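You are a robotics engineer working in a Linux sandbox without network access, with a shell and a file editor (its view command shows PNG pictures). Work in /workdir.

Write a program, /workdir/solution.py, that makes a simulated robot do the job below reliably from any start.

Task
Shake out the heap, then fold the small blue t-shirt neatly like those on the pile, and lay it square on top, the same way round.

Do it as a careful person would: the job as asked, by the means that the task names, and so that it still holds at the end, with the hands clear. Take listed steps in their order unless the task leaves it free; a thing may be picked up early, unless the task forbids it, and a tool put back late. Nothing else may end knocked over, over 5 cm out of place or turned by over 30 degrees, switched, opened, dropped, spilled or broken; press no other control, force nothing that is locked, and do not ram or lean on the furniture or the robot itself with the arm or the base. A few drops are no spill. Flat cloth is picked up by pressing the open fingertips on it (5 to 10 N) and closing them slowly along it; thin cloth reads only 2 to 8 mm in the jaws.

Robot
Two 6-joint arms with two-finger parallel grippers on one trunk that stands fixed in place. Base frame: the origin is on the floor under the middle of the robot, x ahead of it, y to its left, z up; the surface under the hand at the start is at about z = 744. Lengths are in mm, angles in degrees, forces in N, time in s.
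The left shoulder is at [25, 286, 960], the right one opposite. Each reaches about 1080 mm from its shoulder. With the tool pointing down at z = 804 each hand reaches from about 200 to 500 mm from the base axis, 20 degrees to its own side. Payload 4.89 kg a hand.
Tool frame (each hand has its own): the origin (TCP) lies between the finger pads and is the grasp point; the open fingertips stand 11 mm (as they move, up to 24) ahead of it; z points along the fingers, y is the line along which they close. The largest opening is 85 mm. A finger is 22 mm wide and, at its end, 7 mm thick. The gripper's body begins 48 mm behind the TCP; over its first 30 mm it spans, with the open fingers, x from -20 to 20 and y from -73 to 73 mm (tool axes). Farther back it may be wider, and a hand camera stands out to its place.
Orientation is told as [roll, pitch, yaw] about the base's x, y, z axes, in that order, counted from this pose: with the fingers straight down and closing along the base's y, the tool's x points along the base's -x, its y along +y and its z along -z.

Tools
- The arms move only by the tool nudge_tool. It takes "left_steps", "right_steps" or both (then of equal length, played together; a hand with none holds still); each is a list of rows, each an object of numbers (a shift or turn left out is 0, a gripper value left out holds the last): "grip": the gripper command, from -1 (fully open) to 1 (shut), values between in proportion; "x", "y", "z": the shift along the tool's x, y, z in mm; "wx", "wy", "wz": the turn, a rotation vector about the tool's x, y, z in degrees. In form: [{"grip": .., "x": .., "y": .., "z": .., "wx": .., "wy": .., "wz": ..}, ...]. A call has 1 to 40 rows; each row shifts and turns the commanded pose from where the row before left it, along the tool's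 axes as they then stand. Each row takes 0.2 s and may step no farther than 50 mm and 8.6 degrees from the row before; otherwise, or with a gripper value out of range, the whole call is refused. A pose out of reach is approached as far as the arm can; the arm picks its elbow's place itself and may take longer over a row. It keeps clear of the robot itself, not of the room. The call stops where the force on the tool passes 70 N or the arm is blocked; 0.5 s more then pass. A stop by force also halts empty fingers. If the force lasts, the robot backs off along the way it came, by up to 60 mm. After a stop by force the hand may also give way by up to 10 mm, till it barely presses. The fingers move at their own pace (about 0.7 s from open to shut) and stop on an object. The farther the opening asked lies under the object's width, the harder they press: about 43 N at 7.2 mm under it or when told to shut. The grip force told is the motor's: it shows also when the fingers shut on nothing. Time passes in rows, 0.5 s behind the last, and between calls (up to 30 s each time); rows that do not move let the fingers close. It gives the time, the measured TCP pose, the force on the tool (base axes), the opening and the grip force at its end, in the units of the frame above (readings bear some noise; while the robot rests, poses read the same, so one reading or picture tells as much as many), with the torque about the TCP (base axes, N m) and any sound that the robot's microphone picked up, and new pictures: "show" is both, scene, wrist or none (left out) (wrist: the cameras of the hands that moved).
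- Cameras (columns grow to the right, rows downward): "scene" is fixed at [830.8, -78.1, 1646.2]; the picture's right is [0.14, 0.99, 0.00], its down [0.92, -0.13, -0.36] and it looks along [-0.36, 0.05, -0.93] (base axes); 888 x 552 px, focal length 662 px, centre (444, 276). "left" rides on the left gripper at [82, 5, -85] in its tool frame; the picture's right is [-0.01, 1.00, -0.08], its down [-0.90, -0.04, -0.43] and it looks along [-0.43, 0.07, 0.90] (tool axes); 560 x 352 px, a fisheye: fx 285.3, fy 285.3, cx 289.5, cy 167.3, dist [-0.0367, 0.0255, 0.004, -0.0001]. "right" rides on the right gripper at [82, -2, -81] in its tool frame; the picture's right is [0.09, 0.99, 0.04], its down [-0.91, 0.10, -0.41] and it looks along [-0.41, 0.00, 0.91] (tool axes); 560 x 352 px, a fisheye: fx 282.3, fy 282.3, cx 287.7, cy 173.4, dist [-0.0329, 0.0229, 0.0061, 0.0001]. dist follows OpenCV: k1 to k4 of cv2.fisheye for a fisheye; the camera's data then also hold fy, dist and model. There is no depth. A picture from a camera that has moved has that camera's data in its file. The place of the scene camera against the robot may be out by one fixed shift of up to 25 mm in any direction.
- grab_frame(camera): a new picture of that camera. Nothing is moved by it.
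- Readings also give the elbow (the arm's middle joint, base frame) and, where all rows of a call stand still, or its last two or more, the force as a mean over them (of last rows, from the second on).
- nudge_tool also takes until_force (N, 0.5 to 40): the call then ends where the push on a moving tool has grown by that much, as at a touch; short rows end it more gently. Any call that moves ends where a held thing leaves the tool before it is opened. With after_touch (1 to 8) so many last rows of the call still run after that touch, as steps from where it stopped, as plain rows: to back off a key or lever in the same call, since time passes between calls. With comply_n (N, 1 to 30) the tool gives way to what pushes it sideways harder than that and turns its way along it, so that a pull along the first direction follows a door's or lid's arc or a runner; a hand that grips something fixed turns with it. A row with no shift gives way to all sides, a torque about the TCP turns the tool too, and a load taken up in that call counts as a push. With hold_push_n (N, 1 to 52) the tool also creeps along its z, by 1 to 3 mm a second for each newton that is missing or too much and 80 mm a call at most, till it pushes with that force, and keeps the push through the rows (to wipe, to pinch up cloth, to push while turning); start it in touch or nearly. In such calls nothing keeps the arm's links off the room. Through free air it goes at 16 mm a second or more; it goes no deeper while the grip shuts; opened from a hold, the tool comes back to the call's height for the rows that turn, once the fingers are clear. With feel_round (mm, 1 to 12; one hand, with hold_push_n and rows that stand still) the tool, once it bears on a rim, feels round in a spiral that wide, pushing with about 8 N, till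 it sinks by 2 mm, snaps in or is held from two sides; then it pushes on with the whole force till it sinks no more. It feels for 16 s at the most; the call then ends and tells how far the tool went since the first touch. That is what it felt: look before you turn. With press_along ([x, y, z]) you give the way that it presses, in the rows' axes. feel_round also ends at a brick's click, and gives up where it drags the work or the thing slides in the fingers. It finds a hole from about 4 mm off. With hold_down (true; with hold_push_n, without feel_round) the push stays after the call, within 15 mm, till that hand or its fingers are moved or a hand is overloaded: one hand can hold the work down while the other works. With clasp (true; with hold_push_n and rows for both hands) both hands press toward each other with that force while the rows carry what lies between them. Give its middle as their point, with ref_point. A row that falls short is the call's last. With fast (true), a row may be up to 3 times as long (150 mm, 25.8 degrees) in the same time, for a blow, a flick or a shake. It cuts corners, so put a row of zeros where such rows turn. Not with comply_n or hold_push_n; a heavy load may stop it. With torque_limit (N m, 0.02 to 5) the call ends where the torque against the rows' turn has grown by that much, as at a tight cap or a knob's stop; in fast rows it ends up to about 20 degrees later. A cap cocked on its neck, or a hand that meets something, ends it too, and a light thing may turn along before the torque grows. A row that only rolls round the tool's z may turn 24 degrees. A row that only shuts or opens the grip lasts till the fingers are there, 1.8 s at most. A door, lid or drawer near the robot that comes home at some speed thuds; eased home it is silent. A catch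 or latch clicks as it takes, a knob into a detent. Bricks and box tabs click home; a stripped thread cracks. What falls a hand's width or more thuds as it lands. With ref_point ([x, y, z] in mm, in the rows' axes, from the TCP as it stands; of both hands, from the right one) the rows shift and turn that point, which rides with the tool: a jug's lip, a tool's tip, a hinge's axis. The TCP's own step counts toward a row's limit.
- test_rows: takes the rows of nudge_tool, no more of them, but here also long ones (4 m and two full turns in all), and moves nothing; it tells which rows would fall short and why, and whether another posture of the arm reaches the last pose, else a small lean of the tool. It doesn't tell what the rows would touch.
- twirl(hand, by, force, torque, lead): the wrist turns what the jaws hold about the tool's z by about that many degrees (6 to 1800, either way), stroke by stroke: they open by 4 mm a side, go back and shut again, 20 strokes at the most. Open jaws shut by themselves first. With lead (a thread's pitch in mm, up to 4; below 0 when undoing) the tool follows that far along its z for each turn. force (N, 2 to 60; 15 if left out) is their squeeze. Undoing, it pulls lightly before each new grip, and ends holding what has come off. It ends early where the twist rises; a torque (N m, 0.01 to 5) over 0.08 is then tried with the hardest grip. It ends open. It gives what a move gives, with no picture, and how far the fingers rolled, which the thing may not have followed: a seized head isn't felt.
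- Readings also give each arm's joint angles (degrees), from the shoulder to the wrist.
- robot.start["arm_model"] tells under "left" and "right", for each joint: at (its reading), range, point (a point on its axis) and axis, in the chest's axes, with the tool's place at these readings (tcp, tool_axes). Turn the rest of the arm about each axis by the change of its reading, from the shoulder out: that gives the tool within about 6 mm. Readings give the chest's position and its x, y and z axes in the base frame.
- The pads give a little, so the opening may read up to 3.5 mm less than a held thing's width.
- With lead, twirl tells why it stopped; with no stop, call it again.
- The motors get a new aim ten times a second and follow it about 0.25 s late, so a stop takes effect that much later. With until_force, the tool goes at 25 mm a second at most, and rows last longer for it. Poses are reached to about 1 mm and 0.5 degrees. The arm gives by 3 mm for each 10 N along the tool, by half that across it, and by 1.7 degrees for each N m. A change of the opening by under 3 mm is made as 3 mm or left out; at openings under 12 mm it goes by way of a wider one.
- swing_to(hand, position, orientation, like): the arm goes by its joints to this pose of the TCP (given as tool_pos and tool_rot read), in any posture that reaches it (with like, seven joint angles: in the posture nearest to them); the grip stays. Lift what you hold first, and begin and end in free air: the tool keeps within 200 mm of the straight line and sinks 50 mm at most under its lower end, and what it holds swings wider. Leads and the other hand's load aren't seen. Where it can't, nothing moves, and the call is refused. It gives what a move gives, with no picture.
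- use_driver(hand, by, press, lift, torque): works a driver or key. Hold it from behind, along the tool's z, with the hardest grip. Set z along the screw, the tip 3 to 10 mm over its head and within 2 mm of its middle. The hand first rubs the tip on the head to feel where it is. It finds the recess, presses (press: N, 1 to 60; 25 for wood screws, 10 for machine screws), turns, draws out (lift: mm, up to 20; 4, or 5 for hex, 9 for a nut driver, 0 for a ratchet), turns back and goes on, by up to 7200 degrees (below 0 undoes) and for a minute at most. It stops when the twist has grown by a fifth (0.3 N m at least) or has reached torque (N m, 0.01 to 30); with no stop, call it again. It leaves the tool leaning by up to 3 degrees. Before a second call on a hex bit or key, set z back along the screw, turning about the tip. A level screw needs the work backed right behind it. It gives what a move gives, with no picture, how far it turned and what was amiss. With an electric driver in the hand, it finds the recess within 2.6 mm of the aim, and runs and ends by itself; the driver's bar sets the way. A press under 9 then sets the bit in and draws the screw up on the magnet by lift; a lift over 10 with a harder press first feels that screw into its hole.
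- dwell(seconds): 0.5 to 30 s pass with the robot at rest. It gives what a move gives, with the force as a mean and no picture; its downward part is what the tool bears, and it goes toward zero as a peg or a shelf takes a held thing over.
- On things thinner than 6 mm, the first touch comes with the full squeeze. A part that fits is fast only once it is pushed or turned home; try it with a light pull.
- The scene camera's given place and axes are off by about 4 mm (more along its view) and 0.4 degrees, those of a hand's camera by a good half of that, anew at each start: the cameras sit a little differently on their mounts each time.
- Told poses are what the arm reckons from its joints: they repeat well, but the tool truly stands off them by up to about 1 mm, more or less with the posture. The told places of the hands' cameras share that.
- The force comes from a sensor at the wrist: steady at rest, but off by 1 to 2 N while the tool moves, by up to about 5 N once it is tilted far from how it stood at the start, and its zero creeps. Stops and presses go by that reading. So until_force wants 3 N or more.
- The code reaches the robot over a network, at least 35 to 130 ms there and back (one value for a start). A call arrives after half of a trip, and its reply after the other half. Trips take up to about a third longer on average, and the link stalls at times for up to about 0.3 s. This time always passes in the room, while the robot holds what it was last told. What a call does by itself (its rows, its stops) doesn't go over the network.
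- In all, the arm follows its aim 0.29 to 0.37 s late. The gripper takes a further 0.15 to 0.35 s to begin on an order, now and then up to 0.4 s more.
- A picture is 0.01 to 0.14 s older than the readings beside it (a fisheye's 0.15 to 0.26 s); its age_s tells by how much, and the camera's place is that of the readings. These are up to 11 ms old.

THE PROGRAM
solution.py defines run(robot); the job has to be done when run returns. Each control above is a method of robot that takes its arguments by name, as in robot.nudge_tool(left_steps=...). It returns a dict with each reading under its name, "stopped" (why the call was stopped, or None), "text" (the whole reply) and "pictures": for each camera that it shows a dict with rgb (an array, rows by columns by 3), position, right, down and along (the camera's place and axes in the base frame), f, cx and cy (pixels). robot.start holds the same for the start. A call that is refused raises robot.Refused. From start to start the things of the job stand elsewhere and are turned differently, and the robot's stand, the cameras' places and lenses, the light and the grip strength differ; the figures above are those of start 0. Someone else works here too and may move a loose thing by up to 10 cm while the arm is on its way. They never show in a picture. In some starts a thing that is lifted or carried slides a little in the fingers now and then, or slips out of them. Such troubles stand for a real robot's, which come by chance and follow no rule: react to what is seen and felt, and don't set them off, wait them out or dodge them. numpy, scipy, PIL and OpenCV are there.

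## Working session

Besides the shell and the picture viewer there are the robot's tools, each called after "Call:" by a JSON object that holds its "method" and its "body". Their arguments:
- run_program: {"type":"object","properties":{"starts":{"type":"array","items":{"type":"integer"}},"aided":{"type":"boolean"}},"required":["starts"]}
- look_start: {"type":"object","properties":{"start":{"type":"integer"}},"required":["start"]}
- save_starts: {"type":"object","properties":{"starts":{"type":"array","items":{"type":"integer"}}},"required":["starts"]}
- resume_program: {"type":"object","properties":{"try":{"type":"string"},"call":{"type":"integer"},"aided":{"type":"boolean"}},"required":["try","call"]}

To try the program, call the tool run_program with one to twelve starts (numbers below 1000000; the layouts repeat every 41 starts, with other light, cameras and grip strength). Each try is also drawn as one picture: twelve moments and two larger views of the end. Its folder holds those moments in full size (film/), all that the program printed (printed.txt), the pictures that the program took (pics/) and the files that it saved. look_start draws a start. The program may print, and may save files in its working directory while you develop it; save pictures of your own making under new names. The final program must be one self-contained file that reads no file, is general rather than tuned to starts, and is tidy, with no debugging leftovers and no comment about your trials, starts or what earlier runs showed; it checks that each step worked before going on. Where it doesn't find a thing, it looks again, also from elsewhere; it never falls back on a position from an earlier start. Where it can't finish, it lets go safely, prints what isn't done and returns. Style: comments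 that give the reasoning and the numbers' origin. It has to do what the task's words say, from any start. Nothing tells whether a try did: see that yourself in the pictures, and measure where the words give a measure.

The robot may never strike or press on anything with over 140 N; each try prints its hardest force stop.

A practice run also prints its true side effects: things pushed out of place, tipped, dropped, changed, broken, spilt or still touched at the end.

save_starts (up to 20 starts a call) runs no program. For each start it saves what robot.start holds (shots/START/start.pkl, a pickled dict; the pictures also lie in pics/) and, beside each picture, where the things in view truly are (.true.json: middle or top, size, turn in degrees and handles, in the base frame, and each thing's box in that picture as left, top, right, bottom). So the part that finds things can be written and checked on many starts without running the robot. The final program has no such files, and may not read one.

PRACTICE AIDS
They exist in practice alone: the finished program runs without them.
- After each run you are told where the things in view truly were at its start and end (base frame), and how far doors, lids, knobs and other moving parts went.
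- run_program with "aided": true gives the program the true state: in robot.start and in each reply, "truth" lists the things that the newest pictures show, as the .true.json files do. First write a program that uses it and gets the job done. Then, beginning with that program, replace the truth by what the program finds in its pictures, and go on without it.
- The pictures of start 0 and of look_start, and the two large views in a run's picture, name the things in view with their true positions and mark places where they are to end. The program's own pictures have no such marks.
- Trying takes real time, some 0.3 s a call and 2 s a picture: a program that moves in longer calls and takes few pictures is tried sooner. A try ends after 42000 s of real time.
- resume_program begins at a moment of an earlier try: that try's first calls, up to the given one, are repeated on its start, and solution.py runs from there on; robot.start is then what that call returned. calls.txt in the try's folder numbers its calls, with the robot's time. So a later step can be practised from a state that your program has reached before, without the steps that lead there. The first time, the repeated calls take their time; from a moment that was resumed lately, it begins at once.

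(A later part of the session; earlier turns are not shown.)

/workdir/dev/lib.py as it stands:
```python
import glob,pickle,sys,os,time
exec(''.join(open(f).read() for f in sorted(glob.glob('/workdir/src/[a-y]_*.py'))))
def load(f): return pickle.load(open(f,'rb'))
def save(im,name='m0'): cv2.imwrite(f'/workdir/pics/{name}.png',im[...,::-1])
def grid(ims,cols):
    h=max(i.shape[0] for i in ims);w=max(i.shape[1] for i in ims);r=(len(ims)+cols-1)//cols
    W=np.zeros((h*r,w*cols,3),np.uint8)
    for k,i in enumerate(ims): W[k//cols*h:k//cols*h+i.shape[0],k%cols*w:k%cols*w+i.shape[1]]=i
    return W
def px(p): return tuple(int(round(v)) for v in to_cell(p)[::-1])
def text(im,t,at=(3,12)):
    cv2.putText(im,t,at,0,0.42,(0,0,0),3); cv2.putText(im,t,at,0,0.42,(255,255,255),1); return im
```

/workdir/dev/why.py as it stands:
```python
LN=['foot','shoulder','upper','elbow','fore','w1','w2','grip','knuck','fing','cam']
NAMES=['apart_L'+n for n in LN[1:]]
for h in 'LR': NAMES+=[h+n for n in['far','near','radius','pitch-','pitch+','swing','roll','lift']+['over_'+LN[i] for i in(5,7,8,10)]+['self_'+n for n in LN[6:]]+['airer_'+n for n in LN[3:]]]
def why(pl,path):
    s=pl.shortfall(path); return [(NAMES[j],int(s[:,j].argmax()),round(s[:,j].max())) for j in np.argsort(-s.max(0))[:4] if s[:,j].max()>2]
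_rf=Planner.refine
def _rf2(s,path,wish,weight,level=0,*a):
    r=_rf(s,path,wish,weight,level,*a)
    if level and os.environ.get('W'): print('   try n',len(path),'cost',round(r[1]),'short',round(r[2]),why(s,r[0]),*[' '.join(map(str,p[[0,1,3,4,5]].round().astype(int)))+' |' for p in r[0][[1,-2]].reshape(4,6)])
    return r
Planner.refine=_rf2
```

```bash
cd /workdir; cat src/g_hands.py src/i_lay.py src/j_spread.py
```

```text
# ---------------------------------------------------------------- handling cloth

TABLE_GUESS = 744.0  # from the brief; the true height is felt at the start
HOVER = 70.0  # fingertips over the cloth before a pinch and after letting go
LET_GO = 26.0  # an opening that frees the cloth without shoving it
SLACK = 11.0  # a plan may use up this much of the arms' margins, about a third
EMPTY = 0.8  # cloth reads 2 mm or more in shut jaws, and nothing reads 0


def filled(corners, step=70.0):
    """The poses (..., 6) with more in between, at most step mm or 20 degrees apart."""
    corners = np.array(corners, float)
    poses = [corners[0]]
    for a, b in zip(corners, corners[1:]):
        count = max(norm((b - a)[..., :3]).max() / step, abs(b - a)[..., 3:].max() / 20)
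        poses += list(np.linspace(a, b, int(count) + 2)[1:])
    return np.array(poses)


class Handler(Body):
    """Pinching, carrying and laying down cloth."""

    way = None  # the path of the last carry

    @property
    def table(self):
        return self.planner.table

    def feel_table(self, spot):
        """Touches bare table with the shut left fingers."""
        self.travel([[*spot, TABLE_GUESS + 30, 0, 0, 0], PARKED], opening={LEFT: 0.0})
        self.play([self.shifted([LEFT], -60 * UP)], speed=15, until_force=5)
        if not self.reply["stopped"]:
            raise Trouble("the table was not felt")
        self.settle()
        self.planner.table = self.aim[LEFT, 2]
        self.play([self.shifted([LEFT], 30 * UP)])

    def plan_carry(self, tracks, closings, twists, slack=SLACK, steadiness=0.0):
        """The best way to pinch and carry. tracks is {hand: (n, 6) wished poses}, with heights
        over the table and spins from that of the pinch, where they start; closings is {hand:
        the heading along which its jaws should close}, give or take one of twists.
        Gives (cost, path) with a hovering pose added at each end, or None."""
        hands = list(tracks)
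        count = len(tracks[hands[0]]) + 2
        wish = np.tile([self.aim[LEFT], PARKED], (count, 1, 1))
        weight = np.full(wish.shape, Planner.FIXED)
        for hand, track in tracks.items():
            wish[:, hand] = track[[0, *range(count - 2), -1]] + [0, 0, self.table, 0, 0, 0]
            wish[[0, -1], hand, :3] -= HOVER * tool_axes(track[[0, -1]])[..., 2]
            weight[:, hand, 3:] = [0.04, 0.04, 0.08]  # in the air the hands may lean as they need
            weight[[1, -2], hand, 3:] = [0.18, 0.18, 0.3]
            weight[:2, hand, 5] = Planner.FIXED
        # The search starts with the right hand leaned out as far as its reach of some 850 mm asks.
        out = wish[:, RIGHT, :2] - ARM_BASE[:2]
        lean = (norm(out) - 850) / 4 + (wish[:, RIGHT, 2] - self.table) / 15
        leaned = np.zeros(wish.shape)
        leaned[:, RIGHT, 3:5] = unit(out) * np.clip(lean, 0, 50)[:, None]
        # The jaws close alike every half turn; each wrist has about a full turn to choose from.
        choices = [[(spin, twist) for twist in twists
                    for spin in wrap(closings[hand]) + twist + np.arange(-450, 451, 180)
                    if abs(spin + wish[:, hand, 5] - (15, 50)[hand]).max() < 175] for hand in hands]
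        tried = []
        for choice in itertools.product(*choices):
            guess = wish.copy()
            guess[:, hands, 5] += [spin for spin, _ in choice]
            # A rough plan on four poses picks the spins worth planning in full.
            few = [1, count // 3, 2 * count // 3, count - 2]
            _, cost, short = self.planner.refine((guess + leaned)[few], guess[few], weight[few],
                                                 0, hands, 0.3, steadiness)
            extra = sum(0.1 * twist ** 2 for _, twist in choice) + 0.05 * abs(guess[0] - self.aim)[:, 5].max()
            tried.append((cost + extra + 20 * short, extra, guess))
        plans = []
        for _, extra, guess in sorted(tried, key=lambda t: t[0])[:5]:
            path, cost, short = self.planner.refine(guess + leaned, guess, weight, 1, hands, 1.0, steadiness)
            way = self.route(self.aim, path[0]) if short < slack and self.planner.worst(path) < slack + 2 else None
            if way is not None and self.in_reach(np.concatenate([way, path])):
                plans.append((cost + extra, path))
            if len(plans) == 2 or plans and plans[0][0] < 40:
                break
        return min(plans, key=lambda plan: plan[0], default=None)

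    def pinch(self, path, hands, opening, height, sweep=(0, 0), push=7):
        """Goes to the first two poses of a planned carry and pinches the cloth there; from that
        height over the table the hands feel their way down. They move by sweep as they close,
        slowly and pressing with 5 to 10 N as the brief asks."""
        self.way, sweep = path, np.pad(sweep, (0, 4))
        path = path[:2] - sweep
        self.travel(path[0], opening={hand: opening for hand in hands})
        near = path[1].copy()
        near[hands, 2] += height
        self.play([near], speed=150)
        sinking = hands
        while sinking:  # the first touch stops both hands, so the other one goes on alone
            low = self.aim.copy()
            low[sinking, 2] = path[1, sinking, 2] - 4
            self.play([low], speed=20, until_force=5)
            stop = self.reply["stopped"]
            sinking = [h for h in sinking if len(sinking) > 1 and stop and f"({HANDS[h]}" not in stop
                       and self.aim[h, 2] > path[1, h, 2] + 6]
        widths = np.linspace(opening, 0, int(opening / 8) + 1)[1:]
        swept = self.aim + sweep
        shifts, turns = self.steps(np.linspace(self.aim, swept, len(widths) + 1))
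        self.send({h: [{**row, **grip_row(width)} for row, width in zip(as_rows(shifts[:, h], turns[:, h]), widths)]
                   + [{}] * 3 * bool(sweep.any()) for h in hands}, hold_push_n=push)
        self.aim = swept
        # The press moved the aim along the fingers: to where they are, plus 2 mm that the arm gives.
        for hand in hands:
            along = tool_axes(self.aim[hand])[:, 2]
            self.aim[hand, :3] += along * ((self.measured() - self.aim)[hand, :3] @ along + 2)
        self.check_hold(hands)

    def check_hold(self, hands):
        if self.reading("grip_width")[hands].min() < EMPTY:
            raise Trouble("the cloth is not in the jaws")

    def set_jaws(self, hands, opening):
        self.send({hand: [grip_row(opening)] for hand in hands})


# ---------------------------------------------------------------- laying with two hands

class Laying:
    """How a shirt that hangs between the hands is laid down. Distances count from where the hands
    end, toward the side where the cloth then lies. course is the hands' way as (distance, height).
    ground lists (distance, toward the left hand) points that must be on free table, later the pairs
    of points that the hands must reach afterwards; angles are the headings allowed from hand to hand."""

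    def __init__(self, course, ground=(), later=(), angles=(), lean=30.0):
        self.course, self.lean, self.angles = np.array(course, float), lean, angles
        self.ground = resampled(np.array(ground, float), 50) if ground else None
        self.later = np.reshape(later, (-1, 3))


# A planned two-handed carry; at the pose numbered top the cloth hangs over the site.
Carry = collections.namedtuple("Carry", "cost path top site")


def pair_poses(middles, spans, first_angle):
    """Both hands' poses from those of the point between them, whose spin is the pair's turn."""
    half = np.zeros(middles.shape)
    half[..., :2] = np.moveaxis(toward(first_angle + middles[..., 5]), 0, -1) * np.asarray(spans)[..., None] / 2
    return np.stack([middles + half, middles - half], -2)


SHARES = np.linspace(0, 1, 11)[:, None]


def arch(grip, goal, height, leans, top):
    """A hand's track for a fold. On its two straight slopes the lifted cloth hangs plumb,
    so that it doesn't pull at what lies. top is its greatest height as a share of its length."""
    heights = np.minimum(np.minimum(SHARES, 1 - SHARES), top) * norm(goal - grip) + height * SHARES
    return np.hstack([grip + SHARES * (goal - grip), heights, leans, 0 * SHARES])


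class Layer(Looker):
    """Picks a shirt up at two points and lays it down anew."""

    def sites(self, laying, span, side, gap):
        """Places for a laying with that gap to the pile, the handiest first, as frames at the hands' end."""
        grid = np.array(list(itertools.product(range(310, 800, 20), range(140, 600, 20), laying.angles)), float)

        def placed(points):
            trails, lines = toward(grid[:, 2] - 90 * side).T[:, None], toward(grid[:, 2]).T[:, None]
            return grid[:, None, :2] + points[:, :1] * trails + points[:, 1:] * lines

        ground = placed(laying.ground)  # the cloth keeps off the pile, and off the table's edge by the robot
        grid = grid[((ground[..., 0] > 295) & (self.from_pile(ground) > gap)).all(1)]
        middles = np.zeros((len(grid), len(laying.course), 6))
        middles[..., :2] = placed(laying.course * [1, 0])
        middles[..., 2], middles[..., 5] = laying.course[:, 1], grid[:, 2:]
        later = np.zeros((len(grid), len(laying.later), 6))
        later[..., :2], later[..., 2] = placed(laying.later), laying.later[:, 2]
        poses = np.concatenate([pair_poses(middles, span, 0.0), later.reshape(len(grid), -1, 2, 6)], 1)
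        weight = np.where(poses[0, :, 0, 2] > 20, 0.3, 1)  # in the air, leaning does no harm
        poses[..., 2] += self.table
        poses[..., 5] = [-45, 90]  # the cameras away from each other
        short = norm(self.planner.shortfall(poses.reshape(-1, 2, 6))).reshape(len(grid), -1)
        ranked = grid[np.argsort(norm(weight * short) + 0.4 * abs(grid[:, 2] - np.mean(laying.angles)))]
        while len(ranked):
            yield Frame(ranked[0, :2], ranked[0, 2] - 90 * side)
            ranked = ranked[norm((ranked - ranked[0]) * [1, 1, 4]) > 50]

    def pair_plans(self, left, right, closings, trail, laying, twists, span=None):
        """Ways to pinch at two points and to lay down with the cloth on the side that trail now
        points to. span is the hands' distance by then, if they are to pull the cloth taut."""
        angle, apart = 85 + wrap(heading(left - right) - 85), norm(left - right)
        if abs(angle - 85) > 130:  # the arms would cross
            return
        side = np.sign(trail @ toward(angle - 90))
        # Where the pile leaves too little room within reach, the cloth may lie a finger's width from it.
        for site in (site for gap, count in ((45, 6), (22, 3))
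                     for site in itertools.islice(self.sites(laying, span or apart, side, gap), count)):
            swing = 85 + wrap(site.angle + 90 * side - 85) - angle
            course = np.array([[*site.place([d, 0]), h, 0, 0, swing] for d, h in laying.course])
            course[-1, 3:5] = laying.lean * toward(site.angle)
            lift = filled([[*(left + right) / 2, 0, 0, 0, 0], course[0]])
            middles = np.vstack([lift, filled(course)[1:]])
            poses = pair_poses(middles, np.where(np.arange(len(middles)) < len(lift), apart, span or apart), angle)
            plan = self.plan_carry({h: poses[:, h] for h in BOTH}, dict(zip(BOTH, closings)), twists)
            if plan:
                yield Carry(*plan, len(lift), site)
                if plan[0] < 300:  # the hands hardly have to lean, so no better site is sought
                    return

    def lay(self, path, hands, speed=TOP_SPEED):
        """Follows the path and lets go before its last pose."""
        self.play(path[:-1], speed)
        self.check_hold(hands)
        self.set_jaws(hands, LET_GO)
        self.play(path[-1:], speed)

    def recover(self, trouble):
        """What a hand still holds is taken back the way it came, and the hands rise."""
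        print(f"A step failed: {trouble}.")
        self.settle()
        widths = self.reading("grip_width")
        if ((EMPTY < widths) & (widths < LET_GO - 4)).any():
            back = self.way[max(1, abs(self.way - self.aim).sum((1, 2)).argmin()):0:-1].copy()
            back[..., 2] = np.maximum(back[..., 2], self.table + 15)
            self.expected = back[-1, back[-1, :, 2] < self.table + 100, :2].mean(0)
            with contextlib.suppress(Trouble):
                self.play(back, 150)
        self.set_jaws(BOTH, LET_GO)
        with contextlib.suppress(Trouble):
            self.play([self.shifted(self.aim[:, 2] < self.table + 130, HOVER * UP)])
            if isinstance(trouble, Blocked):  # the airer is all that stands near the arms
                self.survey_airer()


def cheapest(plans):
    plan = min(plans, key=lambda plan: plan.cost, default=None)
    if plan is None:
        raise OutOfReach("the shirt is out of the two hands' reach")
    return plan


# ---------------------------------------------------------------- shaking out

# Each laying starts with the hem of what hangs just clear of the table and goes farther
# than it sinks, so that the table's drag pulls the cloth smooth. The grounds follow the shirt's cut.
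ROUGH_LAYING = Laying([(400, 410), (380, 350), (50, 40), (0, 10)],
                      both_sides([(0, 0), (0, 250), (150, 230), (320, 160)]), angles=range(70, 121, 10), lean=0)
HEM_LAYING = Laying([(470, 445), (450, 405), (45, 38), (0, 10)],
                    both_sides([(0, 0), (0, 156), (200, 156), (300, 235), (420, 80)]), angles=range(60, 101, 10))
SWAP_LAYING = Laying([(200, 440), (250, 220), (45, 38), (0, 10)], both_sides([(0, 0), (0, 156), (300, 200)]),
                     [(10, -145, 0), (10, 145, 0)], range(-20, 11, 10))


class Spreader(Layer):
    """Gets the shirt from any state to lying flat and face up."""

    def leaned_clear(self, path):
        """The same places, with the hands leaned as far as the arms' room asks."""
        path = np.array(path)
        return self.planner.refine(path, path, np.tile([Planner.FIXED] * 3 + [0.1] * 3, (len(path), 2, 1)))[0]

    def shake(self, hands, sideways):
        """Two quick swings each way; every pose comes twice, as fast rows cut corners."""
        one, other, top = self.leaned_clear([self.shifted(hands, [*side * sideways, -45 * abs(side)])
                                             for side in (1, -1, 0)])
        if abs(top - self.aim).max() > 3:
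            self.play([top])
        self.play([one, one, other, other] * 2 + [top] * 4, fast=True)
        self.check_hold(hands)

    def draw_out(self, spots, level=0.0):
        """Lifts the shirt by the first of the (place, way in) spots in reach, shakes it and draws it
        out along the table. With a level, the jaws shut at that height and don't press."""
        top = np.array([560, 330])  # there it is held 560 mm high, a little more than its diagonal
        for grip, inward in spots:
            # It rises steeply at first, so that it isn't dragged over the pile.
            lift = filled([[*grip, level, 0, 0, 0], [*(0.75 * grip + 0.25 * top), 300 + 2 * level, 0, 0, 0],
                           [*top, 560, 0, 0, 0]])
            down = filled([lift[-1], [500, 280, 470, 0, 0, 0], [490, 690, 70, 0, 0, 0], [490, 760, 10, 0, 0, 0]])
            plan = self.plan_carry({LEFT: np.vstack([lift, down[1:]])}, {LEFT: heading(inward)}, (0, -45, 45, 90))
            if plan:
                break
        else:
            raise OutOfReach("no edge of the shirt is in reach")
        path = plan[1]
        if level:
            self.way = path
            self.travel(path[0], opening={LEFT: 50})
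            self.play(path[1:2], speed=60)
            self.set_jaws([LEFT], 0)
        else:
            self.pinch(path, [LEFT], 40, 25)
        self.expected = WORK_MIDDLE + [0, 50]
        self.play(path[2:len(lift) + 1])
        self.check_hold([LEFT])
        self.shake([LEFT], np.array([0, 65]))
        self.lay(path[len(lift) + 1:], [LEFT])

    def draw_out_by_rim(self, shirt, tips):
        """Takes a tip that is clear of the pile; a shirt that has none is plucked off the pile."""
        spots = [(tip + 20 * shirt.inward(tip), shirt.inward(tip)) for tip in tips if self.from_pile(tip) > 60]
        if spots:
            self.draw_out(spots)
        else:
            self.draw_out([(self.pile.place([-60, 0]), toward(self.pile.angle))], self.pile_top + 10)

    def spread(self, plan, opening, height, feel_taut=False):
        """Lifts the shirt by two points, pulls it taut between them, shakes it and lays it out."""
        self.pinch(plan.path, BOTH, opening, height)
        self.play(plan.path[2:plan.top + 1])
        self.check_hold(BOTH)
        line, down = unit(self.aim[LEFT, :3] - self.aim[RIGHT, :3]), plan.path[plan.top + 1:].copy()
        if feel_taut:
            wide = down[0].copy()
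            wide[LEFT, :3] += 55 * line
            self.play(self.leaned_clear([wide]), speed=25, until_force=3)
            # 3 N stretch the knit by some 8 mm, which it is given back.
            down[:, LEFT, :3] += (np.subtract(*(self.aim - down[0])[:, :3]) @ line - 8) * line
            down = self.leaned_clear(down)
        self.play(down[:1], speed=100)
        self.shake(BOTH, 25 * turned(line[:2], 90))
        self.held, self.trail = down[-2, :, :2], toward(plan.site.angle)
        self.expected = self.held.mean(0) + 180 * self.trail
        self.lay(down[1:], BOTH)

    def spread_roughly(self, shirt, tips):
        """Lays the shirt out from two tips whose distance is felt. Gives the hand that took the first."""
        inward = np.array([shirt.inward(tip) for tip in tips])
        grips = tips + 20 * inward
        order = [0, 1] if (tips[0] - tips[1]) @ toward(75) > 0 else [1, 0]
        left, right = grips[order]
        plans = self.pair_plans(left, right, [heading(v) for v in inward[order]], turned(unit(left - right), 90),
                                ROUGH_LAYING, (0, -45, 45, 90), span=445)
        self.spread(cheapest(plans), 40, 20, feel_taut=True)
        return order[0]

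    def spread_by_hem(self, shirt, hem, laying, flips):
        """Lays the shirt out from the corners of its hem, turned over or not as flips allows."""
        outward = turned(unit([[-1, -1], [-1, 1]]), hem.angle)
        grips = [shirt.nearest(corner + 30 * out) - 14 * out
                 for corner, out in zip(hem.place([[0, -HALF_BODY], [0, HALF_BODY]]), outward)]
        # The jaws close square to the hem; held otherwise, it rolls up.
        plans = [plan for left, right in (grips[::-1] if flip else grips for flip in flips)
                 for plan in self.pair_plans(left, right, [hem.angle] * 2, turned(unit(left - right), 90),
                                             laying, (0, -35, 35, 90), span=2 * HALF_BODY - 24)]
        self.spread(cheapest(plans), 32, 12)

    def find_hem(self, shirt, last):
        """The hem trails behind a shirt that was held by its ends, and leads one that was held by it.
        The better its place is known, the worse it may fit."""
        for misfit, hem in shirt.matches(HEM):
            if last in ("ends", "apex", "apex again"):
                # A shirt that shows under two thirds of its area may have a fold that looks like the hem.
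                fits = misfit < (12 if shirt.area > 90000 else 7) and toward(hem.angle) @ self.trail < -0.7
            elif last in ("turned", "laid"):
                fits = misfit < 12 and toward(hem.angle) @ self.trail > 0.7
            else:
                fits = misfit < 5 and last != "stuck"
            if fits:
                return hem
        return None

    def lay_flat(self):
        """Works from whatever can be gripped toward the hem's corners: one tip, the two ends of the
        drawn-out shirt, the point that then hangs lowest, the hem. Gives the shirt, its hem and its yoke."""
        last, hand, layings, misses = None, None, 0, 0
        for _ in range(24):
            shirt = self.find_shirt()
            hem = shirt and self.find_hem(shirt, last)
            face_up = hem and shirt.print_area > (3000 if last == "laid" else 1000)
            try:
                if last == "laid" and face_up:
                    for misfit, yoke in shirt.matches(YOKE):
                        if misfit < 5 and (abs(hem.local(yoke.origin) - [LENGTH, 0]) < [22, 45]).all():
                            return shirt, hem, yoke
                if last == "turned" and hem:
                    self.spread_by_hem(shirt, hem, HEM_LAYING, [not face_up])
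                    last, layings = "laid", layings + 1
                elif hem and not (last == "laid" and layings % 3 == 0):  # after three layings, from a tip again
                    # With the hem pointing away from the robot, either hand can take either corner next.
                    self.spread_by_hem(shirt, hem, SWAP_LAYING, [False, True])
                    last = "turned"
                elif shirt and last in ("ends", "apex"):
                    apex, line = shirt.rim[(shirt.rim @ self.trail).argmax()], unit(np.subtract(*self.held))
                    ends = [shirt.nearest(self.held[LEFT] + 40 * line), shirt.nearest(self.held[RIGHT] - 40 * line)]
                    other = max(ends, key=lambda end: norm(end - apex)) if last == "ends" else ends[hand]
                    hand = self.spread_roughly(shirt, np.array([apex, other]))
                    last = "apex" if last == "ends" else "apex again"
                elif shirt and (last == "drawn again" or last == "drawn" and norm(np.subtract(*shirt.ends())) > 400):
                    self.spread_roughly(shirt, shirt.ends())
                    last = "ends"
                elif shirt and last == "drawn":  # shorter than the shirt is long: it hung doubled
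                    self.draw_out_by_rim(shirt, sorted(shirt.ends(), key=lambda end: end[1]))
                    last = "drawn again"
                else:
                    self.draw_out_by_rim(shirt, np.roll(shirt.tips(), -misses, 0) if shirt else [])
                    last = "drawn"
            except Trouble as trouble:
                self.recover(trouble)
                last = "stuck" if isinstance(trouble, OutOfReach) else None
                misses += 1
                if misses == 4:
                    break
        raise Trouble("the shirt did not come to lie flat")
```

```bash
cd /workdir; cat src/k_fold.py; cat dev/air.py; cat dev/fake.py; cat dev/mk.sh dev/dry.sh dev/ed.py
```

```text
# ---------------------------------------------------------------- folding and stacking

# The later pairs: the top of the second fold's arch, the shoulders, the hem.
FLAP_LAYING = Laying([(365, 360), (350, 325), (45, 45), (0, 12)],
                     [(-15, -200), (-15, 205), (230, 205), (230, -40), (320, -110), (150, -245)],
                     [(161, 190, 50), (161, -100, 95), (10, -195, 0), (135, -195, 0), (10, 210, 0), (135, 210, 0)],
                     range(-40, 6, 5))
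HALF_FOLDED = 89.0  # half the width of the shirts on the pile
SCOOP = 25.0  # leaned this far, the outer finger gets under a fold
TOE = 10.0  # fingers that point this far inward keep the packet's hanging sides shut
ATTEMPTS = 8


def demand(what, **limits):
    """Raises unless each measure, given as (value, least, most), is within its limits."""
    missed = [f"{name} {value:.0f}" for name, (value, least, most) in limits.items() if not least <= value <= most]
    if missed:
        raise Trouble(f"{what} ({', '.join(missed)})")


class Folder(Spreader):
    """Folds like the pile: both sides behind, then in half with the collar on top. The checks
    between the folds let through what can still end within the brief's 25 mm and 15 mm."""

    def look_again(self, level, height=440, folded=False):
        shirt = self.find_shirt(level, height, folded)
        if not shirt:
            raise Trouble("the shirt is not in view")
        return shirt

    def fold_over(self, choices, inward, opening, sweep):
        """Pinches an edge, closing along inward, and follows the first pair of tracks in reach."""
        for slack, tracks in itertools.product((SLACK, 20), choices):
            plan = self.plan_carry(dict(enumerate(tracks)), dict.fromkeys(BOTH, heading(inward)), (0, -20, 20), slack)
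            if plan:
                self.pinch(plan[1], BOTH, opening, 16, sweep * inward)
                self.lay(plan[1][2:], BOTH, 150)
                return
        raise OutOfReach("the fold is out of reach")

    def fold_first_side(self, shirt, hem, yoke):
        """Lifted by the ends of its fold line, the side falls against the back. The shirt is laid face
        down. Gives the frame of that line."""
        left = shirt.nearest(hem.place([0, HALF_FOLDED])) + 11 * toward(hem.angle)  # half a finger's width in
        right = yoke.place([-35, HALF_FOLDED + 3])  # as far in from the sloping shoulder
        trail = turned(unit(right - left), 90)
        plan = cheapest(self.pair_plans(left, right, [heading(trail)] * 2, trail, FLAP_LAYING, (0, -25, 25)))
        self.pinch(plan.path, BOTH, 32, 12)
        self.expected = plan.site.place([140, 0])
        self.play(plan.path[2:plan.top + 1], 180)
        self.check_hold(BOTH)
        self.lay(plan.path[plan.top + 1:], BOTH, 180)
        return Frame(plan.site.origin, plan.site.angle - 90)

    def check_first_side(self, held):
        """Gives the shirt and its folded edge, which heads for the collar."""
        shirt = self.look_again(4)
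        along, aside = held.local(shirt.rim).T
        fold = np.argsort(np.where(abs(along) < 165, aside, np.inf))[:160]  # the rim between the grips
        slope, offset = np.polyfit(along[fold], aside[fold], 1)
        edge = Frame(held.place([0, offset]), held.angle + np.degrees(np.arctan(slope)))
        collar = min((edge.local(frame.origin) for misfit, frame in shirt.matches(COLLAR) if misfit < 3),
                     key=lambda place: norm(place - [230, HALF_FOLDED]), default=np.zeros(2))
        rim = edge.local(shirt.rim)
        free_side = rim[abs(rim[:, 0] + 85) < 90, 1].max(initial=0)  # a pleat across the back swings it out
        demand("the first fold is uneven", bend=(np.ptp(aside[fold] - slope * along[fold]), 0, 22),
               collar=(collar[1] - HALF_FOLDED, -20, 10), span=(np.ptp(aside) - HALF_SPAN, 0, HALF_FOLDED + 25),
               side=(free_side - HALF_BODY - HALF_FOLDED, -20, 12))
        return shirt, edge

    def fold_second_side(self, seen, deeper):
        """Lays hem corner and sleeve over, so that the collar is left in the middle. The edges' loops make
        the strip some 20 mm narrower than the pile; it spreads by as much when it is carried there."""
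        shirt, edge = seen
        rim, over = edge.local(shirt.rim), toward(edge.angle - 90)
        corner, tip = rim[(rim @ [-1, 1]).argmax()], rim[rim[:, 1].argmax()]
        line = self.pile.width - 8
        # The farther the hands turn to the pile, the more the shoulders fan out; but tucked in by
        # over 9 mm, the sleeve would reach across the strip. A flap under 64 mm springs open again.
        tuck = min(abs(self.pile.angle) / 7, 9)
        lines = np.array([min(line, corner[1] - 64), line - tuck])
        grips = np.array([corner + [13, -12 - deeper], tip + [0, -18 - deeper]])
        goals = np.c_[grips[:, 0], 2 * lines - grips[:, 1] + 4]
        self.fold_over([[arch(grip, goal, 18, -30 * SHARES ** 2 * over, top)
                         for grip, goal, top in zip(edge.place(grips), edge.place(goals), (0.42, low))]
                        for low in (0.35, 0.25, 0.17)], over, 32, 0)
        self.expected = edge.place([15, line / 2])
        return edge.angle

    def check_strip(self, angle):
        strip = Oblong(self.look_again(10), angle)
        demand("the second fold is uneven", width=(strip.width - self.pile.width, -36, 5),
               length=(strip.length - LENGTH, -20, 35), taper=(strip.taper, -32, 32), bulge=(strip.bulge, 0, 14))
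        return strip

    def fold_in_half(self, strip, deeper):
        """Lays the shoulders onto the hem. The hands lean a little as they pinch, so that the outer
        fingers are down on the table while the inner ones stand on the layers."""
        back, lanes = -toward(strip.angle), np.array([[0, -1], [0, 1]]) * (strip.width / 2 - 18)
        grips = np.array([strip.edge(lane, [1, 0]) for lane in lanes]) - [25 + deeper, 0]
        goals = grips * [-1, 1] - [10, 0]  # the collar ends that far past the hem, so that no hem sticks out
        self.fold_over([[arch(grip, goal, 22, (8 * (1 - SHARES) - 25 * SHARES ** 2) * back, top)
                         for grip, goal in zip(strip.place(grips), strip.place(goals))] for top in (0.42, 0.3)],
                       back, 36, 8)
        self.expected = strip.place([-strip.length / 4, 0])
        return strip.angle + 180

    def check_packet(self, angle):
        """The print shows whether the front is centred and the halves are equal. The packet may look
        short, as a collar that stands up here falls flat once it hangs."""
        packet = Oblong(self.look_again(18, 380, True), angle)
        what = "the folded shirt is not neat"
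        demand(what, print=(100 * len(packet.printed) / len(self.pile.printed), 60, 170))
        front, aside = packet.print_place() - self.pile.print_place()
        demand(what, length=(packet.length - self.pile.length, -40, 22),
               width=(packet.width - self.pile.width, -32, 12), taper=(packet.taper, -35, 35),
               bulge=(packet.bulge, 0, 15), fill=(100 * packet.fill, 86, 104),
               front=(front, -7, 22), aside=(aside, -14, 14))
        return packet

    def plan_stacking(self, packet, grips, inset):
        """The hands peel the packet off the table, let its collar end down on the pile's and sink back
        at 45 degrees, so that nothing slides."""
        (left, right), hang = grips, self.pile.length - 30  # the rest is in the jaws
        start, swing = grips.mean(0), wrap(self.pile.angle + 90 - heading(left - right))
        course = [[*self.pile.place([ahead + inset - self.pile.length / 2, 2]), self.pile_top + over, 0, 0, swing]
                  for ahead, over in ((hang + 10, hang + 55), (hang, hang), (40, 40), (0, 20))]
        lift = filled([[*start, 0, 0, 0, 0], [*start + 130 * toward(packet.angle), course[0][2], 0, 0, 0], course[0]])
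        middles = np.vstack([lift, filled(course, 30)[1:]])
        poses = pair_poses(middles, norm(left - right), heading(left - right))
        # The sides hang as the fingers point: rolled outward, a hand would fan its side's flap out.
        toe_in = TOE * np.minimum(np.arange(len(poses)) / 4, 1)
        for steadiness in (0.5, 0.3, 0.15, 0):
            plans = []
            for flatter in (0, 0.17):  # degrees per mm of height: held flat, the right wrist stays behind the airer
                poses[..., 3:5] = [turned([[pitch, -toe], [pitch, toe]], packet.angle + turn)
                                   for pitch, toe, turn in zip(SCOOP + flatter * middles[:, 2], toe_in, middles[:, 5])]
                plan = self.plan_carry({h: poses[:, h] for h in BOTH}, dict.fromkeys(BOTH, packet.angle),
                                       (0, -20, 20), steadiness=steadiness)
                if plan:
                    plans.append(Carry(plan[0] + 60 * bool(flatter), plan[1], len(lift), self.pile))
            if plans:
                return cheapest(plans)
        raise OutOfReach("the pile is out of the two hands' reach")

    def stack(self, packet, deeper):
        """Hanging by the corners of its fold, the packet pulls itself smooth."""
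        self.pile, self.pile_top = self.find_pile(self.pile.origin)
        lanes = np.array([[0, 1], [0, -1]]) * (packet.width / 2 - 20)
        grips = np.array([packet.edge(lane, [-1, 0]) for lane in lanes]) + [18 + deeper, 0]
        _, path, top, _ = self.plan_stacking(packet, packet.place(grips), 20 + deeper)
        self.pinch(path, BOTH, 44, 24, 10 * toward(packet.angle), 8)
        if self.reading("grip_width").min() < 4.2 and not deeper:  # with all layers it is 4.5 mm or more
            raise Trouble("only the outer layers are in the jaws")
        self.play(path[2:top + 1], 120)
        self.check_hold(BOTH)
        if self.pile_moved([(self.picture(hand), self.aim) for hand in HANDS]):
            raise Trouble("the pile has been moved")
        self.expected = self.pile.origin
        self.lay(path[top + 1:], BOTH, 80)

    def check_stack(self):
        """The limits are the brief's 25 mm, less what the camera may be out by. A print that lies
        toward the folded end means a short top half, with the hem sticking out under it."""
        stack, top = self.find_pile(self.pile.origin, self.pile_top + 15)
        rim = self.pile.local(stack.place(stack.rim))
        beyond = np.array([self.pile.rim.min(0) - rim.min(0), rim.max(0) - self.pile.rim.max(0)])
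        along, aside = self.pile.local(stack.place(stack.printed.mean(0))) - self.pile.printed.mean(0)
        demand("the shirt is not square on the pile", height=(top - self.pile_top, 10, 40),
               overhang=(beyond.max(), -20, 18), longer=(beyond[:, 0].sum(), -20, 20),
               wider=(beyond[:, 1].sum(), -20, 20), along=(along, -11, 20), aside=(aside, -15, 15))

    def persist(self, check, step, known):
        """A step that fails is taken back and tried with a deeper grip, while the shirt passes its check."""
        for deeper in (0, 5, 10):
            seen = check(known)
            try:
                return step(seen, deeper)
            except Trouble as trouble:
                self.recover(trouble)
        raise Trouble("a step failed three times")

    def fold_and_stack(self):
        held = self.fold_first_side(*self.lay_flat())
        angle = self.persist(self.check_first_side, self.fold_second_side, held)
        angle = self.persist(self.check_strip, self.fold_in_half, angle)
        self.persist(self.check_packet, self.stack, angle)
        self.check_stack()


def run(robot):
    job = Folder(robot, TABLE_GUESS)
    for _ in range(ATTEMPTS):
        try:
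            if not job.pile:
                job.prepare()
            job.fold_and_stack()
            print("The shirt lies folded on the pile.")
            return
        # An outline that makes no sense fails in the arithmetic, and has the same cure.
        except (Trouble, robot.Refused, ValueError, IndexError, TypeError) as trouble:
            job.recover(trouble)
    print("Not done: the shirt does not lie neatly folded on the pile.")
from t30 import *
def truth(k):
    T={}
    for f in glob.glob(f'../shots/{k}/pics/*.true.json'):
        t=json.load(open(f)); t=t if isinstance(t,list) else t.get('things',t)
        for x in t:
            if 'centre' in x: T.setdefault(x['name'],x)
    c=np.array(T['guest towel']['own_corners']); a=heading(c[0,:2]+c[3,:2]-c[1,:2]-c[2,:2])-90
    return Frame(c[:,:2].mean(0)+turned([133,248],a),a), c[:,2].mean()-116.4
TR={k:truth(k) for k in range(31)}
def pics(r): return [cam(f) for f in sorted(glob.glob(r+'/pics/*.png'))[:4]]
RUNS=sorted(glob.glob('/workdir/runs/01[2-6]_start*')); lay=lambda r:int(r.split('start')[1])%41
if __name__=='__main__':
    from scipy.optimize import minimize
    print([round(load(r+'/state.pkl')['table']-TR[lay(r)][1],1) for r in RUNS[:24]])
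    D=[]
    for r in RUNS:
        for c in pics(r):
            pale=cv2.GaussianBlur(c["rgb"].min(-1).astype(np.float32),(0,0),1.0); l=np.minimum(cv2.morphologyEx(pale,cv2.MORPH_TOPHAT,np.ones((21,21))),70); del c['rgb']
            D.append((c,{b:cv2.GaussianBlur(l,(0,0),b) for b in(5,2)},*TR[lay(r)]))
    def score(P,b): return -np.mean([sample(I[b],project(c,(turned(P,f.angle)+[*f.origin,t])[None])).mean() for c,I,f,t in D])
    for name,x in dict(near=[-8,0,-211,0],far=[8,0,211,0],backnear=[-8,-600,-211,-600],backfar=[8,-600,211,-600]).items():
        for b in(5,2):
            r=minimize(lambda x:score(np.linspace([*x[:2],0],[*x[2:],553],30),b),x,method='Nelder-Mead',options=dict(initial_simplex=np.vstack([x,x+15*np.eye(4)]),xatol=.3,fatol=.01)); x=r.x
        print(name,x.round(1),round(r.fun,1),[round(-score(np.linspace([*x[:2],0],[*x[2:],553],2)[:1]+np.array([[*(x[2:]-x[:2]),553]])*z/553,2),1) for z in range(510,610,10)])
    for name,x in dict(topnear=[-211,553,-211],topfar=[211,553,211],midnear=[-128,318,-128],midfar=[128,318,128]).items():
        for b in(5,2):
            r=minimize(lambda x:score(np.linspace([x[0],0,x[1]],[x[2],-600,x[1]],40),b),x,method='Nelder-Mead',options=dict(initial_simplex=np.vstack([x,x+15*np.eye(3)]),xatol=.3,fatol=.01)); x=r.x
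        print(name,x.round(1),round(r.fun,1))
"""Kinematic stand-in for the robot, to catch errors before a costly try."""
import pickle,numpy as np
from scipy.spatial.transform import Rotation as Rot
class Fake:
    class Refused(Exception): pass
    def __init__(s,start,pics):
        s.start=pickle.load(open(f'/workdir/shots/{start}/start.pkl','rb')); s.st=dict(s.start); s.pics=pics
        s.R={h:Rot.from_euler('xyz',s.st[h+'_tool_rot'],degrees=True).as_matrix()@np.diag([-1.,1,-1]) for h in('left','right')}
        s.mount={}
        for h in s.R:
            c=s.start['pictures'][h]; s.mount[h]={k:s.R[h].T@(c[k]-(np.array(s.st[h+'_tool_pos']) if k=='position' else 0)) for k in('position','right','down','along')}
    def nudge_tool(s,left_steps=None,right_steps=None,**o):
        s.st['stopped']=None; k=3 if o.get('fast') else 1
        for h,rows in(('left',left_steps),('right',right_steps)):
            if not rows: continue
            assert len(rows)<=40
            for i,r in enumerate(rows):
                d=np.array([r.get(a,0) for a in 'xyz'],float); w=np.array([r.get('w'+a,0) for a in 'xyz'],float)
                if np.linalg.norm(d)>50*k or np.linalg.norm(w)>8.6*k: raise s.Refused(f'row too long {d} {w}')
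                s.st[h+'_tool_pos']=(s.st[h+'_tool_pos']+s.R[h]@d).tolist(); s.R[h]=s.R[h]@Rot.from_rotvec(w,degrees=True).as_matrix()
                if 'grip' in r: s.st[h+'_grip_width']=max(5,(1-r['grip'])*42.5)
                if 'until_force' in o and i>=len(rows)//2-1: s.st['stopped']='changed by as much'; break
            s.st[h+'_tool_rot']=Rot.from_matrix(s.R[h]@np.diag([-1.,1,-1])).as_euler('xyz',degrees=True).tolist(); n=len(rows)
        s.st['clock']=round(s.st['clock']+0.2*n+0.6,1); return dict(s.st)
    def dwell(s,seconds): s.st['stopped']=None; return dict(s.st)
    def test_rows(s,**k): return {'text':'every row is in reach'}
    def grab_frame(s,camera):
        c=dict(s.start['pictures'][camera])
        if camera!='scene':
            for k,v in s.mount[camera].items(): c[k]=s.R[camera]@v+(np.array(s.st[camera+'_tool_pos']) if k=='position' else 0)
        truth=s.pics(s,c); return {'pictures':{camera:c},'truth':truth}
cd /workdir/dev; cat ../src/[a-y]_*.py dbg.py keys.py "$@" > ../solution.py
export OMP_NUM_THREADS=1; echo "$@" | tr ' ' '\n' | xargs -P 8 -I{} sh -c 'python3 t11.py {} 2>&1 | paste -s -d" " | sed "s/The shirt lies folded on the pile./ok/; s/A step failed: //g" | cut -c1-330' | sort -k2 -n
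def sub(f,*pairs):
    p=f if '/' in f else '/workdir/src/'+f+'.py'; s=open(p).read()
    for a,b in zip(pairs[::2],pairs[1::2]):
        if isinstance(a,tuple):
            i=s.index(a[0]); j=s.index(a[1],i+1) if a[1] else len(s); s=s[:i]+b+s[j:]
        else:
            assert s.count(a)==1,(s.count(a),a); s=s.replace(a,b)
    open(p,'w').write(s)
```

```bash
cd /workdir; ls shots | tr '\n' ' '; ls runs | tail -30 | tr '\n' ' '; cat dev/t30.py | head -30; cat dev/e10.py; cat dev/t11.py | head -60
```

```text
0 1 10 11 12 13 14 15 16 17 18 19 2 20 21 22 23 24 25 26 27 28 29 3 30 4 5 6 7 8 9 016_start22 016_start23 016_start24 016_start25 016_start26 016_start27 016_start28 016_start29 016_start30 018_start136 018_start21 018_start26 018_start29 018_start30 018_start43 018_start7 018_start82 019_start21 020_start21 020_start30 021_start103 021_start112 021_start144 021_start21 021_start220 021_start61 021_start62 021_start67 021_start71 021_start90 exec(open("lib.py").read())
import json
def cam(f):
    c={k:(np.array(v) if isinstance(v,list) else v) for k,v in json.load(open(f[:-4]+'.json')).items()}; c['rgb']=cv2.imread(f)[...,::-1].copy(); return c
TAB={20:778,21:766,22:772,23:771,24:777,25:773,26:765,27:778,28:761,29:774,30:763}
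TOW={20:(456,-345,432,-632),21:(459,-166,431,-452),22:(507,-299,509,-587),23:(455,-370,428,-656),24:(457,-338,437,-625),25:(526,-272,552,-558),26:(450,-473,453,-760),27:(558,-392,585,-679),28:(483,-321,465,-608),29:(502,-293,514,-581),30:(441,-187,433,-474)}
if __name__=='__main__':
  ims=[]
  for k in TAB:
    d=f'/workdir/runs/016_start{k}/pics/'; C=[cam(f) for f in sorted(glob.glob(d+'*.png'))[:4]]; t=TAB[k]-29
    a=find_airer(C,t); w=np.reshape(TOW[k],(2,2)); print(k,a.origin,round(a.angle,1),a.local(w).round().tolist())
    if k in(21,30):
        for c in C:
            im=c['rgb'].copy()
            for p,q in AIRER:
                P=turned(np.linspace(p,q,30),a.angle)+[*a.origin,t]
                for u in project(c,P): cv2.circle(im,tuple(map(int,u)),2,(0,255,0),-1)
            ims.append(cv2.resize(im,(480,300)))
  save(grid(ims,4))
  for r in sorted(glob.glob('/workdir/runs/01[3-5]_start*')):
    s=load(r+'/state.pkl'); print(int(r.split('start')[1])%41,s['airer']['origin'].tolist(),round(s['airer']['angle']),end='; ')
def sides(b,c,h=150): dump('side',cams=[b.aim_camera(np.array([*(c+d),b.table+h+50]),l) for d,l in(([0,230],(-20,-55)),)])
wrapm(Folder,'check_strip',after=lambda s,r,*a:tr(s,'strip',r))
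wrapm(Folder,'check_packet',after=lambda s,r,*a:tr(s,'packet',r))
wrapm(Folder,'check_stack',after=lambda b,r:(tr(b,'result',b.pile),sides(b,b.pile.origin),log('DONE',b.reply['clock'])))
"""Dry run of the whole program on drawn shirts: t11.py STARTS"""
import os,fake,pickle,sys,numpy as np
os.makedirs('/tmp/w'+str(os.getpid()),exist_ok=True); src=open('../solution.py').read(); import air,glob; L={air.lay(r):pickle.load(open(r+'/state.pkl','rb')) for r in air.RUNS}; os.chdir('/tmp/w'+str(os.getpid())); exec(compile(src,'/workdir/solution.py','exec'))
def dump(*a,**k): pass
exec(open('/workdir/dev/why.py').read())
CUT=np.array(both_sides(NECKLINE+[(-115,247),(-191,193),(-178,156),(-430,156)]),float)
class V: pass
def drawn(poly,pr=None):
    v=V(); v.points=np.moveaxis(np.indices(CELLS),0,-1)*CELL+CORNER; m=np.zeros(CELLS,np.uint8); cv2.fillPoly(m,[to_cell(poly)[:,::-1].round().astype(np.int32)],1)
    v.seen=np.ones(CELLS,bool); v.blue=m*0.2
    if pr is not None: v.blue[norm(v.points-pr)<36]=-0.1
    return Cloth(v,m>0)
def rect(f,l,w,pr=None): return drawn(f.place(np.array([[1,1],[-1,1],[-1,-1],[1,-1]])*[l/2,w/2]),pr and f.place(pr))
def home(b): b.aim_camera(np.array([*b.expected,b.table+440]),(4,0))
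S={}; SH=np.array(eval(os.environ.get('SH','0,0')))
for n in('draw_out','spread_roughly','spread_by_hem','fold_first_side','fold_second_side','fold_in_half','stack'): wrapm(Folder,n,before=lambda s,*a,n=n:(S.update(act=n,a=a),os.environ.get('W') and print(n)))
_c=cheapest
def cheapest(p): S['plan']=_c(p); return S['plan']
def shirt_now(b,*_):
    home(b); act,a=S['act'],S['a']; P=CUT+[430,0]; Q=P.copy(); Q[:,0]=np.minimum(Q[:,0],320)
    if act is None: return drawn(np.array([[700,100],[800,100],[800,250],[700,250]]))
    if act=='draw_out': return drawn(np.array([[490,320],[430,500],[480,770],[560,500]]))
    if act=='spread_roughly': return drawn(Frame(b.held.mean(0)+300*b.trail,heading(-b.trail)).place(Q))
    if act=='spread_by_hem':
        f=Frame(b.held.mean(0)-12*b.trail,heading(b.trail)); S['n']+=1
        return drawn(f.place(P),f.place([270,0]) if S['n']>2 else None) if a[2] is HEM_LAYING else drawn(f.place(Q),f.place([250,0]) if S['n']<2 else None)
    if act=='fold_first_side': s=S['plan'].site; P=CUT+[232,82]; P[:,1]=np.maximum(P[:,1],0); return drawn(Frame(s.place([-12,0]),s.angle-90).place(P))
    if act=='fold_second_side': return rect(Frame(a[0][1].place([14,79]),a[0][1].angle),436,158)
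    if act=='fold_in_half': return rect(Frame(a[0].place([-112,0]),a[0].angle+180),212,172,[-50,0])
def prep(b):
    l=S['l']; b.planner.table=l['table']; b.play([[[560,450,1100,0,0,0],PARKED]]); b.planner.airer=Frame(air.TR[k][0].origin+SH,air.TR[k][0].angle)
    b.pile=Oblong.__new__(Oblong); vars(b.pile).update(l['pile']); b.pile=Oblong(rect(Frame(b.pile.origin+SH,b.pile.angle),216,176,[-50,0]),b.pile.angle); b.pile_top=41; b.expected=np.array([700,150.])
    b.find_pile=lambda n,lv=None:(b.aim_camera(np.array([*n,b.table+400]),(4,0)),(b.pile,72 if lv else 41))[1]
Looker.pile_moved=lambda *a:False; Looker.prepare=prep; Looker.find_shirt=shirt_now; ATTEMPTS=1
for k in map(int,sys.argv[1:]):
    S.update(act=None,a=None,l=L[k],n=0); _LOG.flush(); n0=len(open('log.txt').readlines()); print('---',k); run(fake.Fake(k,lambda *a:[])); _LOG.flush()
    T=[l.split('] ',1)[1].strip() for l in open('log.txt').readlines()[n0:] if l[0]=='[']
    if os.environ.get('V'): print('\n'.join(t for t in T if 'clk' not in t))
    else: print(' '.join(t.split()[1].strip('(,') for t in T if t[:4] in('plan','ACT ')),[t for t in T if 'LATE' in t or '!' in t])
```

View /workdir/start0/pics/000_scene.png

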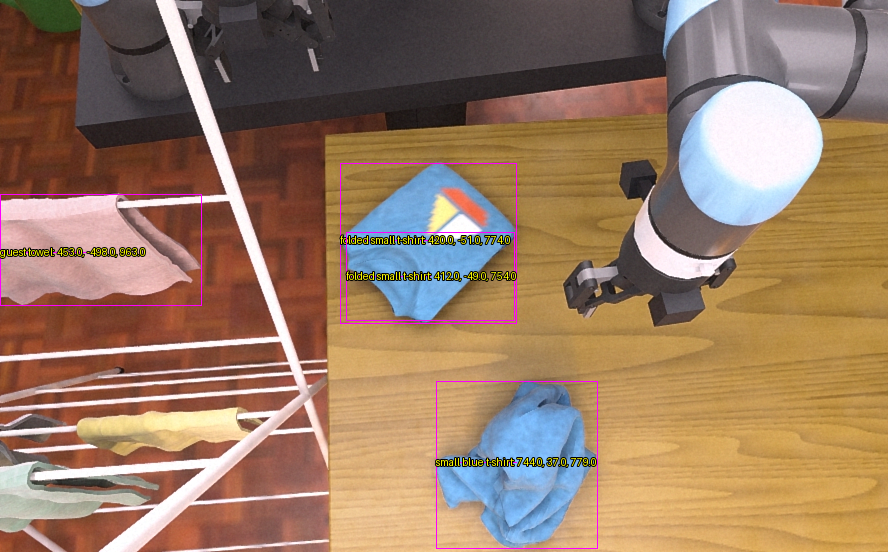

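Call:
{"method": "save_starts", "body": {"starts": [62,103,144,185,226,267,308,349,71,112,153,194,235,276,67,108,68,109,44,53]}}

```text
shots/62: start.pkl, pics/000_scene.true.json, pics/000_right.true.json, pics/000_left.true.json
shots/103: start.pkl, pics/000_scene.true.json, pics/000_right.true.json, pics/000_left.true.json
shots/144: start.pkl, pics/000_scene.true.json, pics/000_right.true.json, pics/000_left.true.json
shots/185: start.pkl, pics/000_scene.true.json, pics/000_right.true.json, pics/000_left.true.json
shots/226: start.pkl, pics/000_scene.true.json, pics/000_right.true.json, pics/000_left.true.json
shots/267: start.pkl, pics/000_scene.true.json, pics/000_right.true.json, pics/000_left.true.json
shots/308: start.pkl, pics/000_scene.true.json, pics/000_right.true.json, pics/000_left.true.json
shots/349: start.pkl, pics/000_scene.true.json, pics/000_right.true.json, pics/000_left.true.json
shots/71: start.pkl, pics/000_scene.true.json, pics/000_right.true.json, pics/000_left.true.json
shots/112: start.pkl, pics/000_scene.true.json, pics/000_right.true.json, pics/000_left.true.json
shots/153: start.pkl, pics/000_scene.true.json, pics/000_right.true.json, pics/000_left.true.json
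shots/194: start.pkl, pics/000_scene.true.json, pics/000_right.true.json, pics/000_left.true.json
shots/235: start.pkl, pics/000_scene.true.json, pics/000_right.true.json, pics/000_left.true.json
shots/276: start.pkl, pics/000_scene.true.json, pics/000_right.true.json, pics/000_left.true.json
shots/67: start.pkl, pics/000_scene.true.json, pics/000_right.true.json, pics/000_left.true.json
shots/108: start.pkl, pics/000_scene.true.json, pics/000_right.true.json, pics/000_left.true.json
shots/68: start.pkl, pics/000_scene.true.json, pics/000_right.true.json, pics/000_left.true.json
shots/109: start.pkl, pics/000_scene.true.json, pics/000_right.true.json, pics/000_left.true.json
shots/44: start.pkl, pics/000_scene.true.json, pics/000_right.true.json, pics/000_left.true.json
shots/53: start.pkl, pics/000_scene.true.json, pics/000_right.true.json, pics/000_left.true.json
```

```bash
cd /workdir/dev; cat lib.py; ls ../runs/021_start103; cat ../runs/021_start103/calls.txt | head
```

```text
import glob,pickle,sys,os,time
exec(''.join(open(f).read() for f in sorted(glob.glob('/workdir/src/[a-y]_*.py'))))
def load(f): return pickle.load(open(f,'rb'))
def save(im,name='m0'): cv2.imwrite(f'/workdir/pics/{name}.png',im[...,::-1])
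def grid(ims,cols):
    h=max(i.shape[0] for i in ims);w=max(i.shape[1] for i in ims);r=(len(ims)+cols-1)//cols
    W=np.zeros((h*r,w*cols,3),np.uint8)
    for k,i in enumerate(ims): W[k//cols*h:k//cols*h+i.shape[0],k%cols*w:k%cols*w+i.shape[1]]=i
    return W
def px(p): return tuple(int(round(v)) for v in to_cell(p)[::-1])
def text(im,t,at=(3,12)):
    cv2.putText(im,t,at,0,0.42,(0,0,0),3); cv2.putText(im,t,at,0,0.42,(255,255,255),1); return im
calls.txt
film
film.png
log.txt
pics
printed.txt
solution.py
1 1.5 s nudge_tool
2 4.6 s nudge_tool
3 5.7 s dwell
4 7.6 s nudge_tool
5 8.5 s nudge_tool
6 9.8 s nudge_tool
7 10.9 s dwell
8 11.8 s nudge_tool
9 12.7 s nudge_tool
10 13.8 s nudge_tool
```

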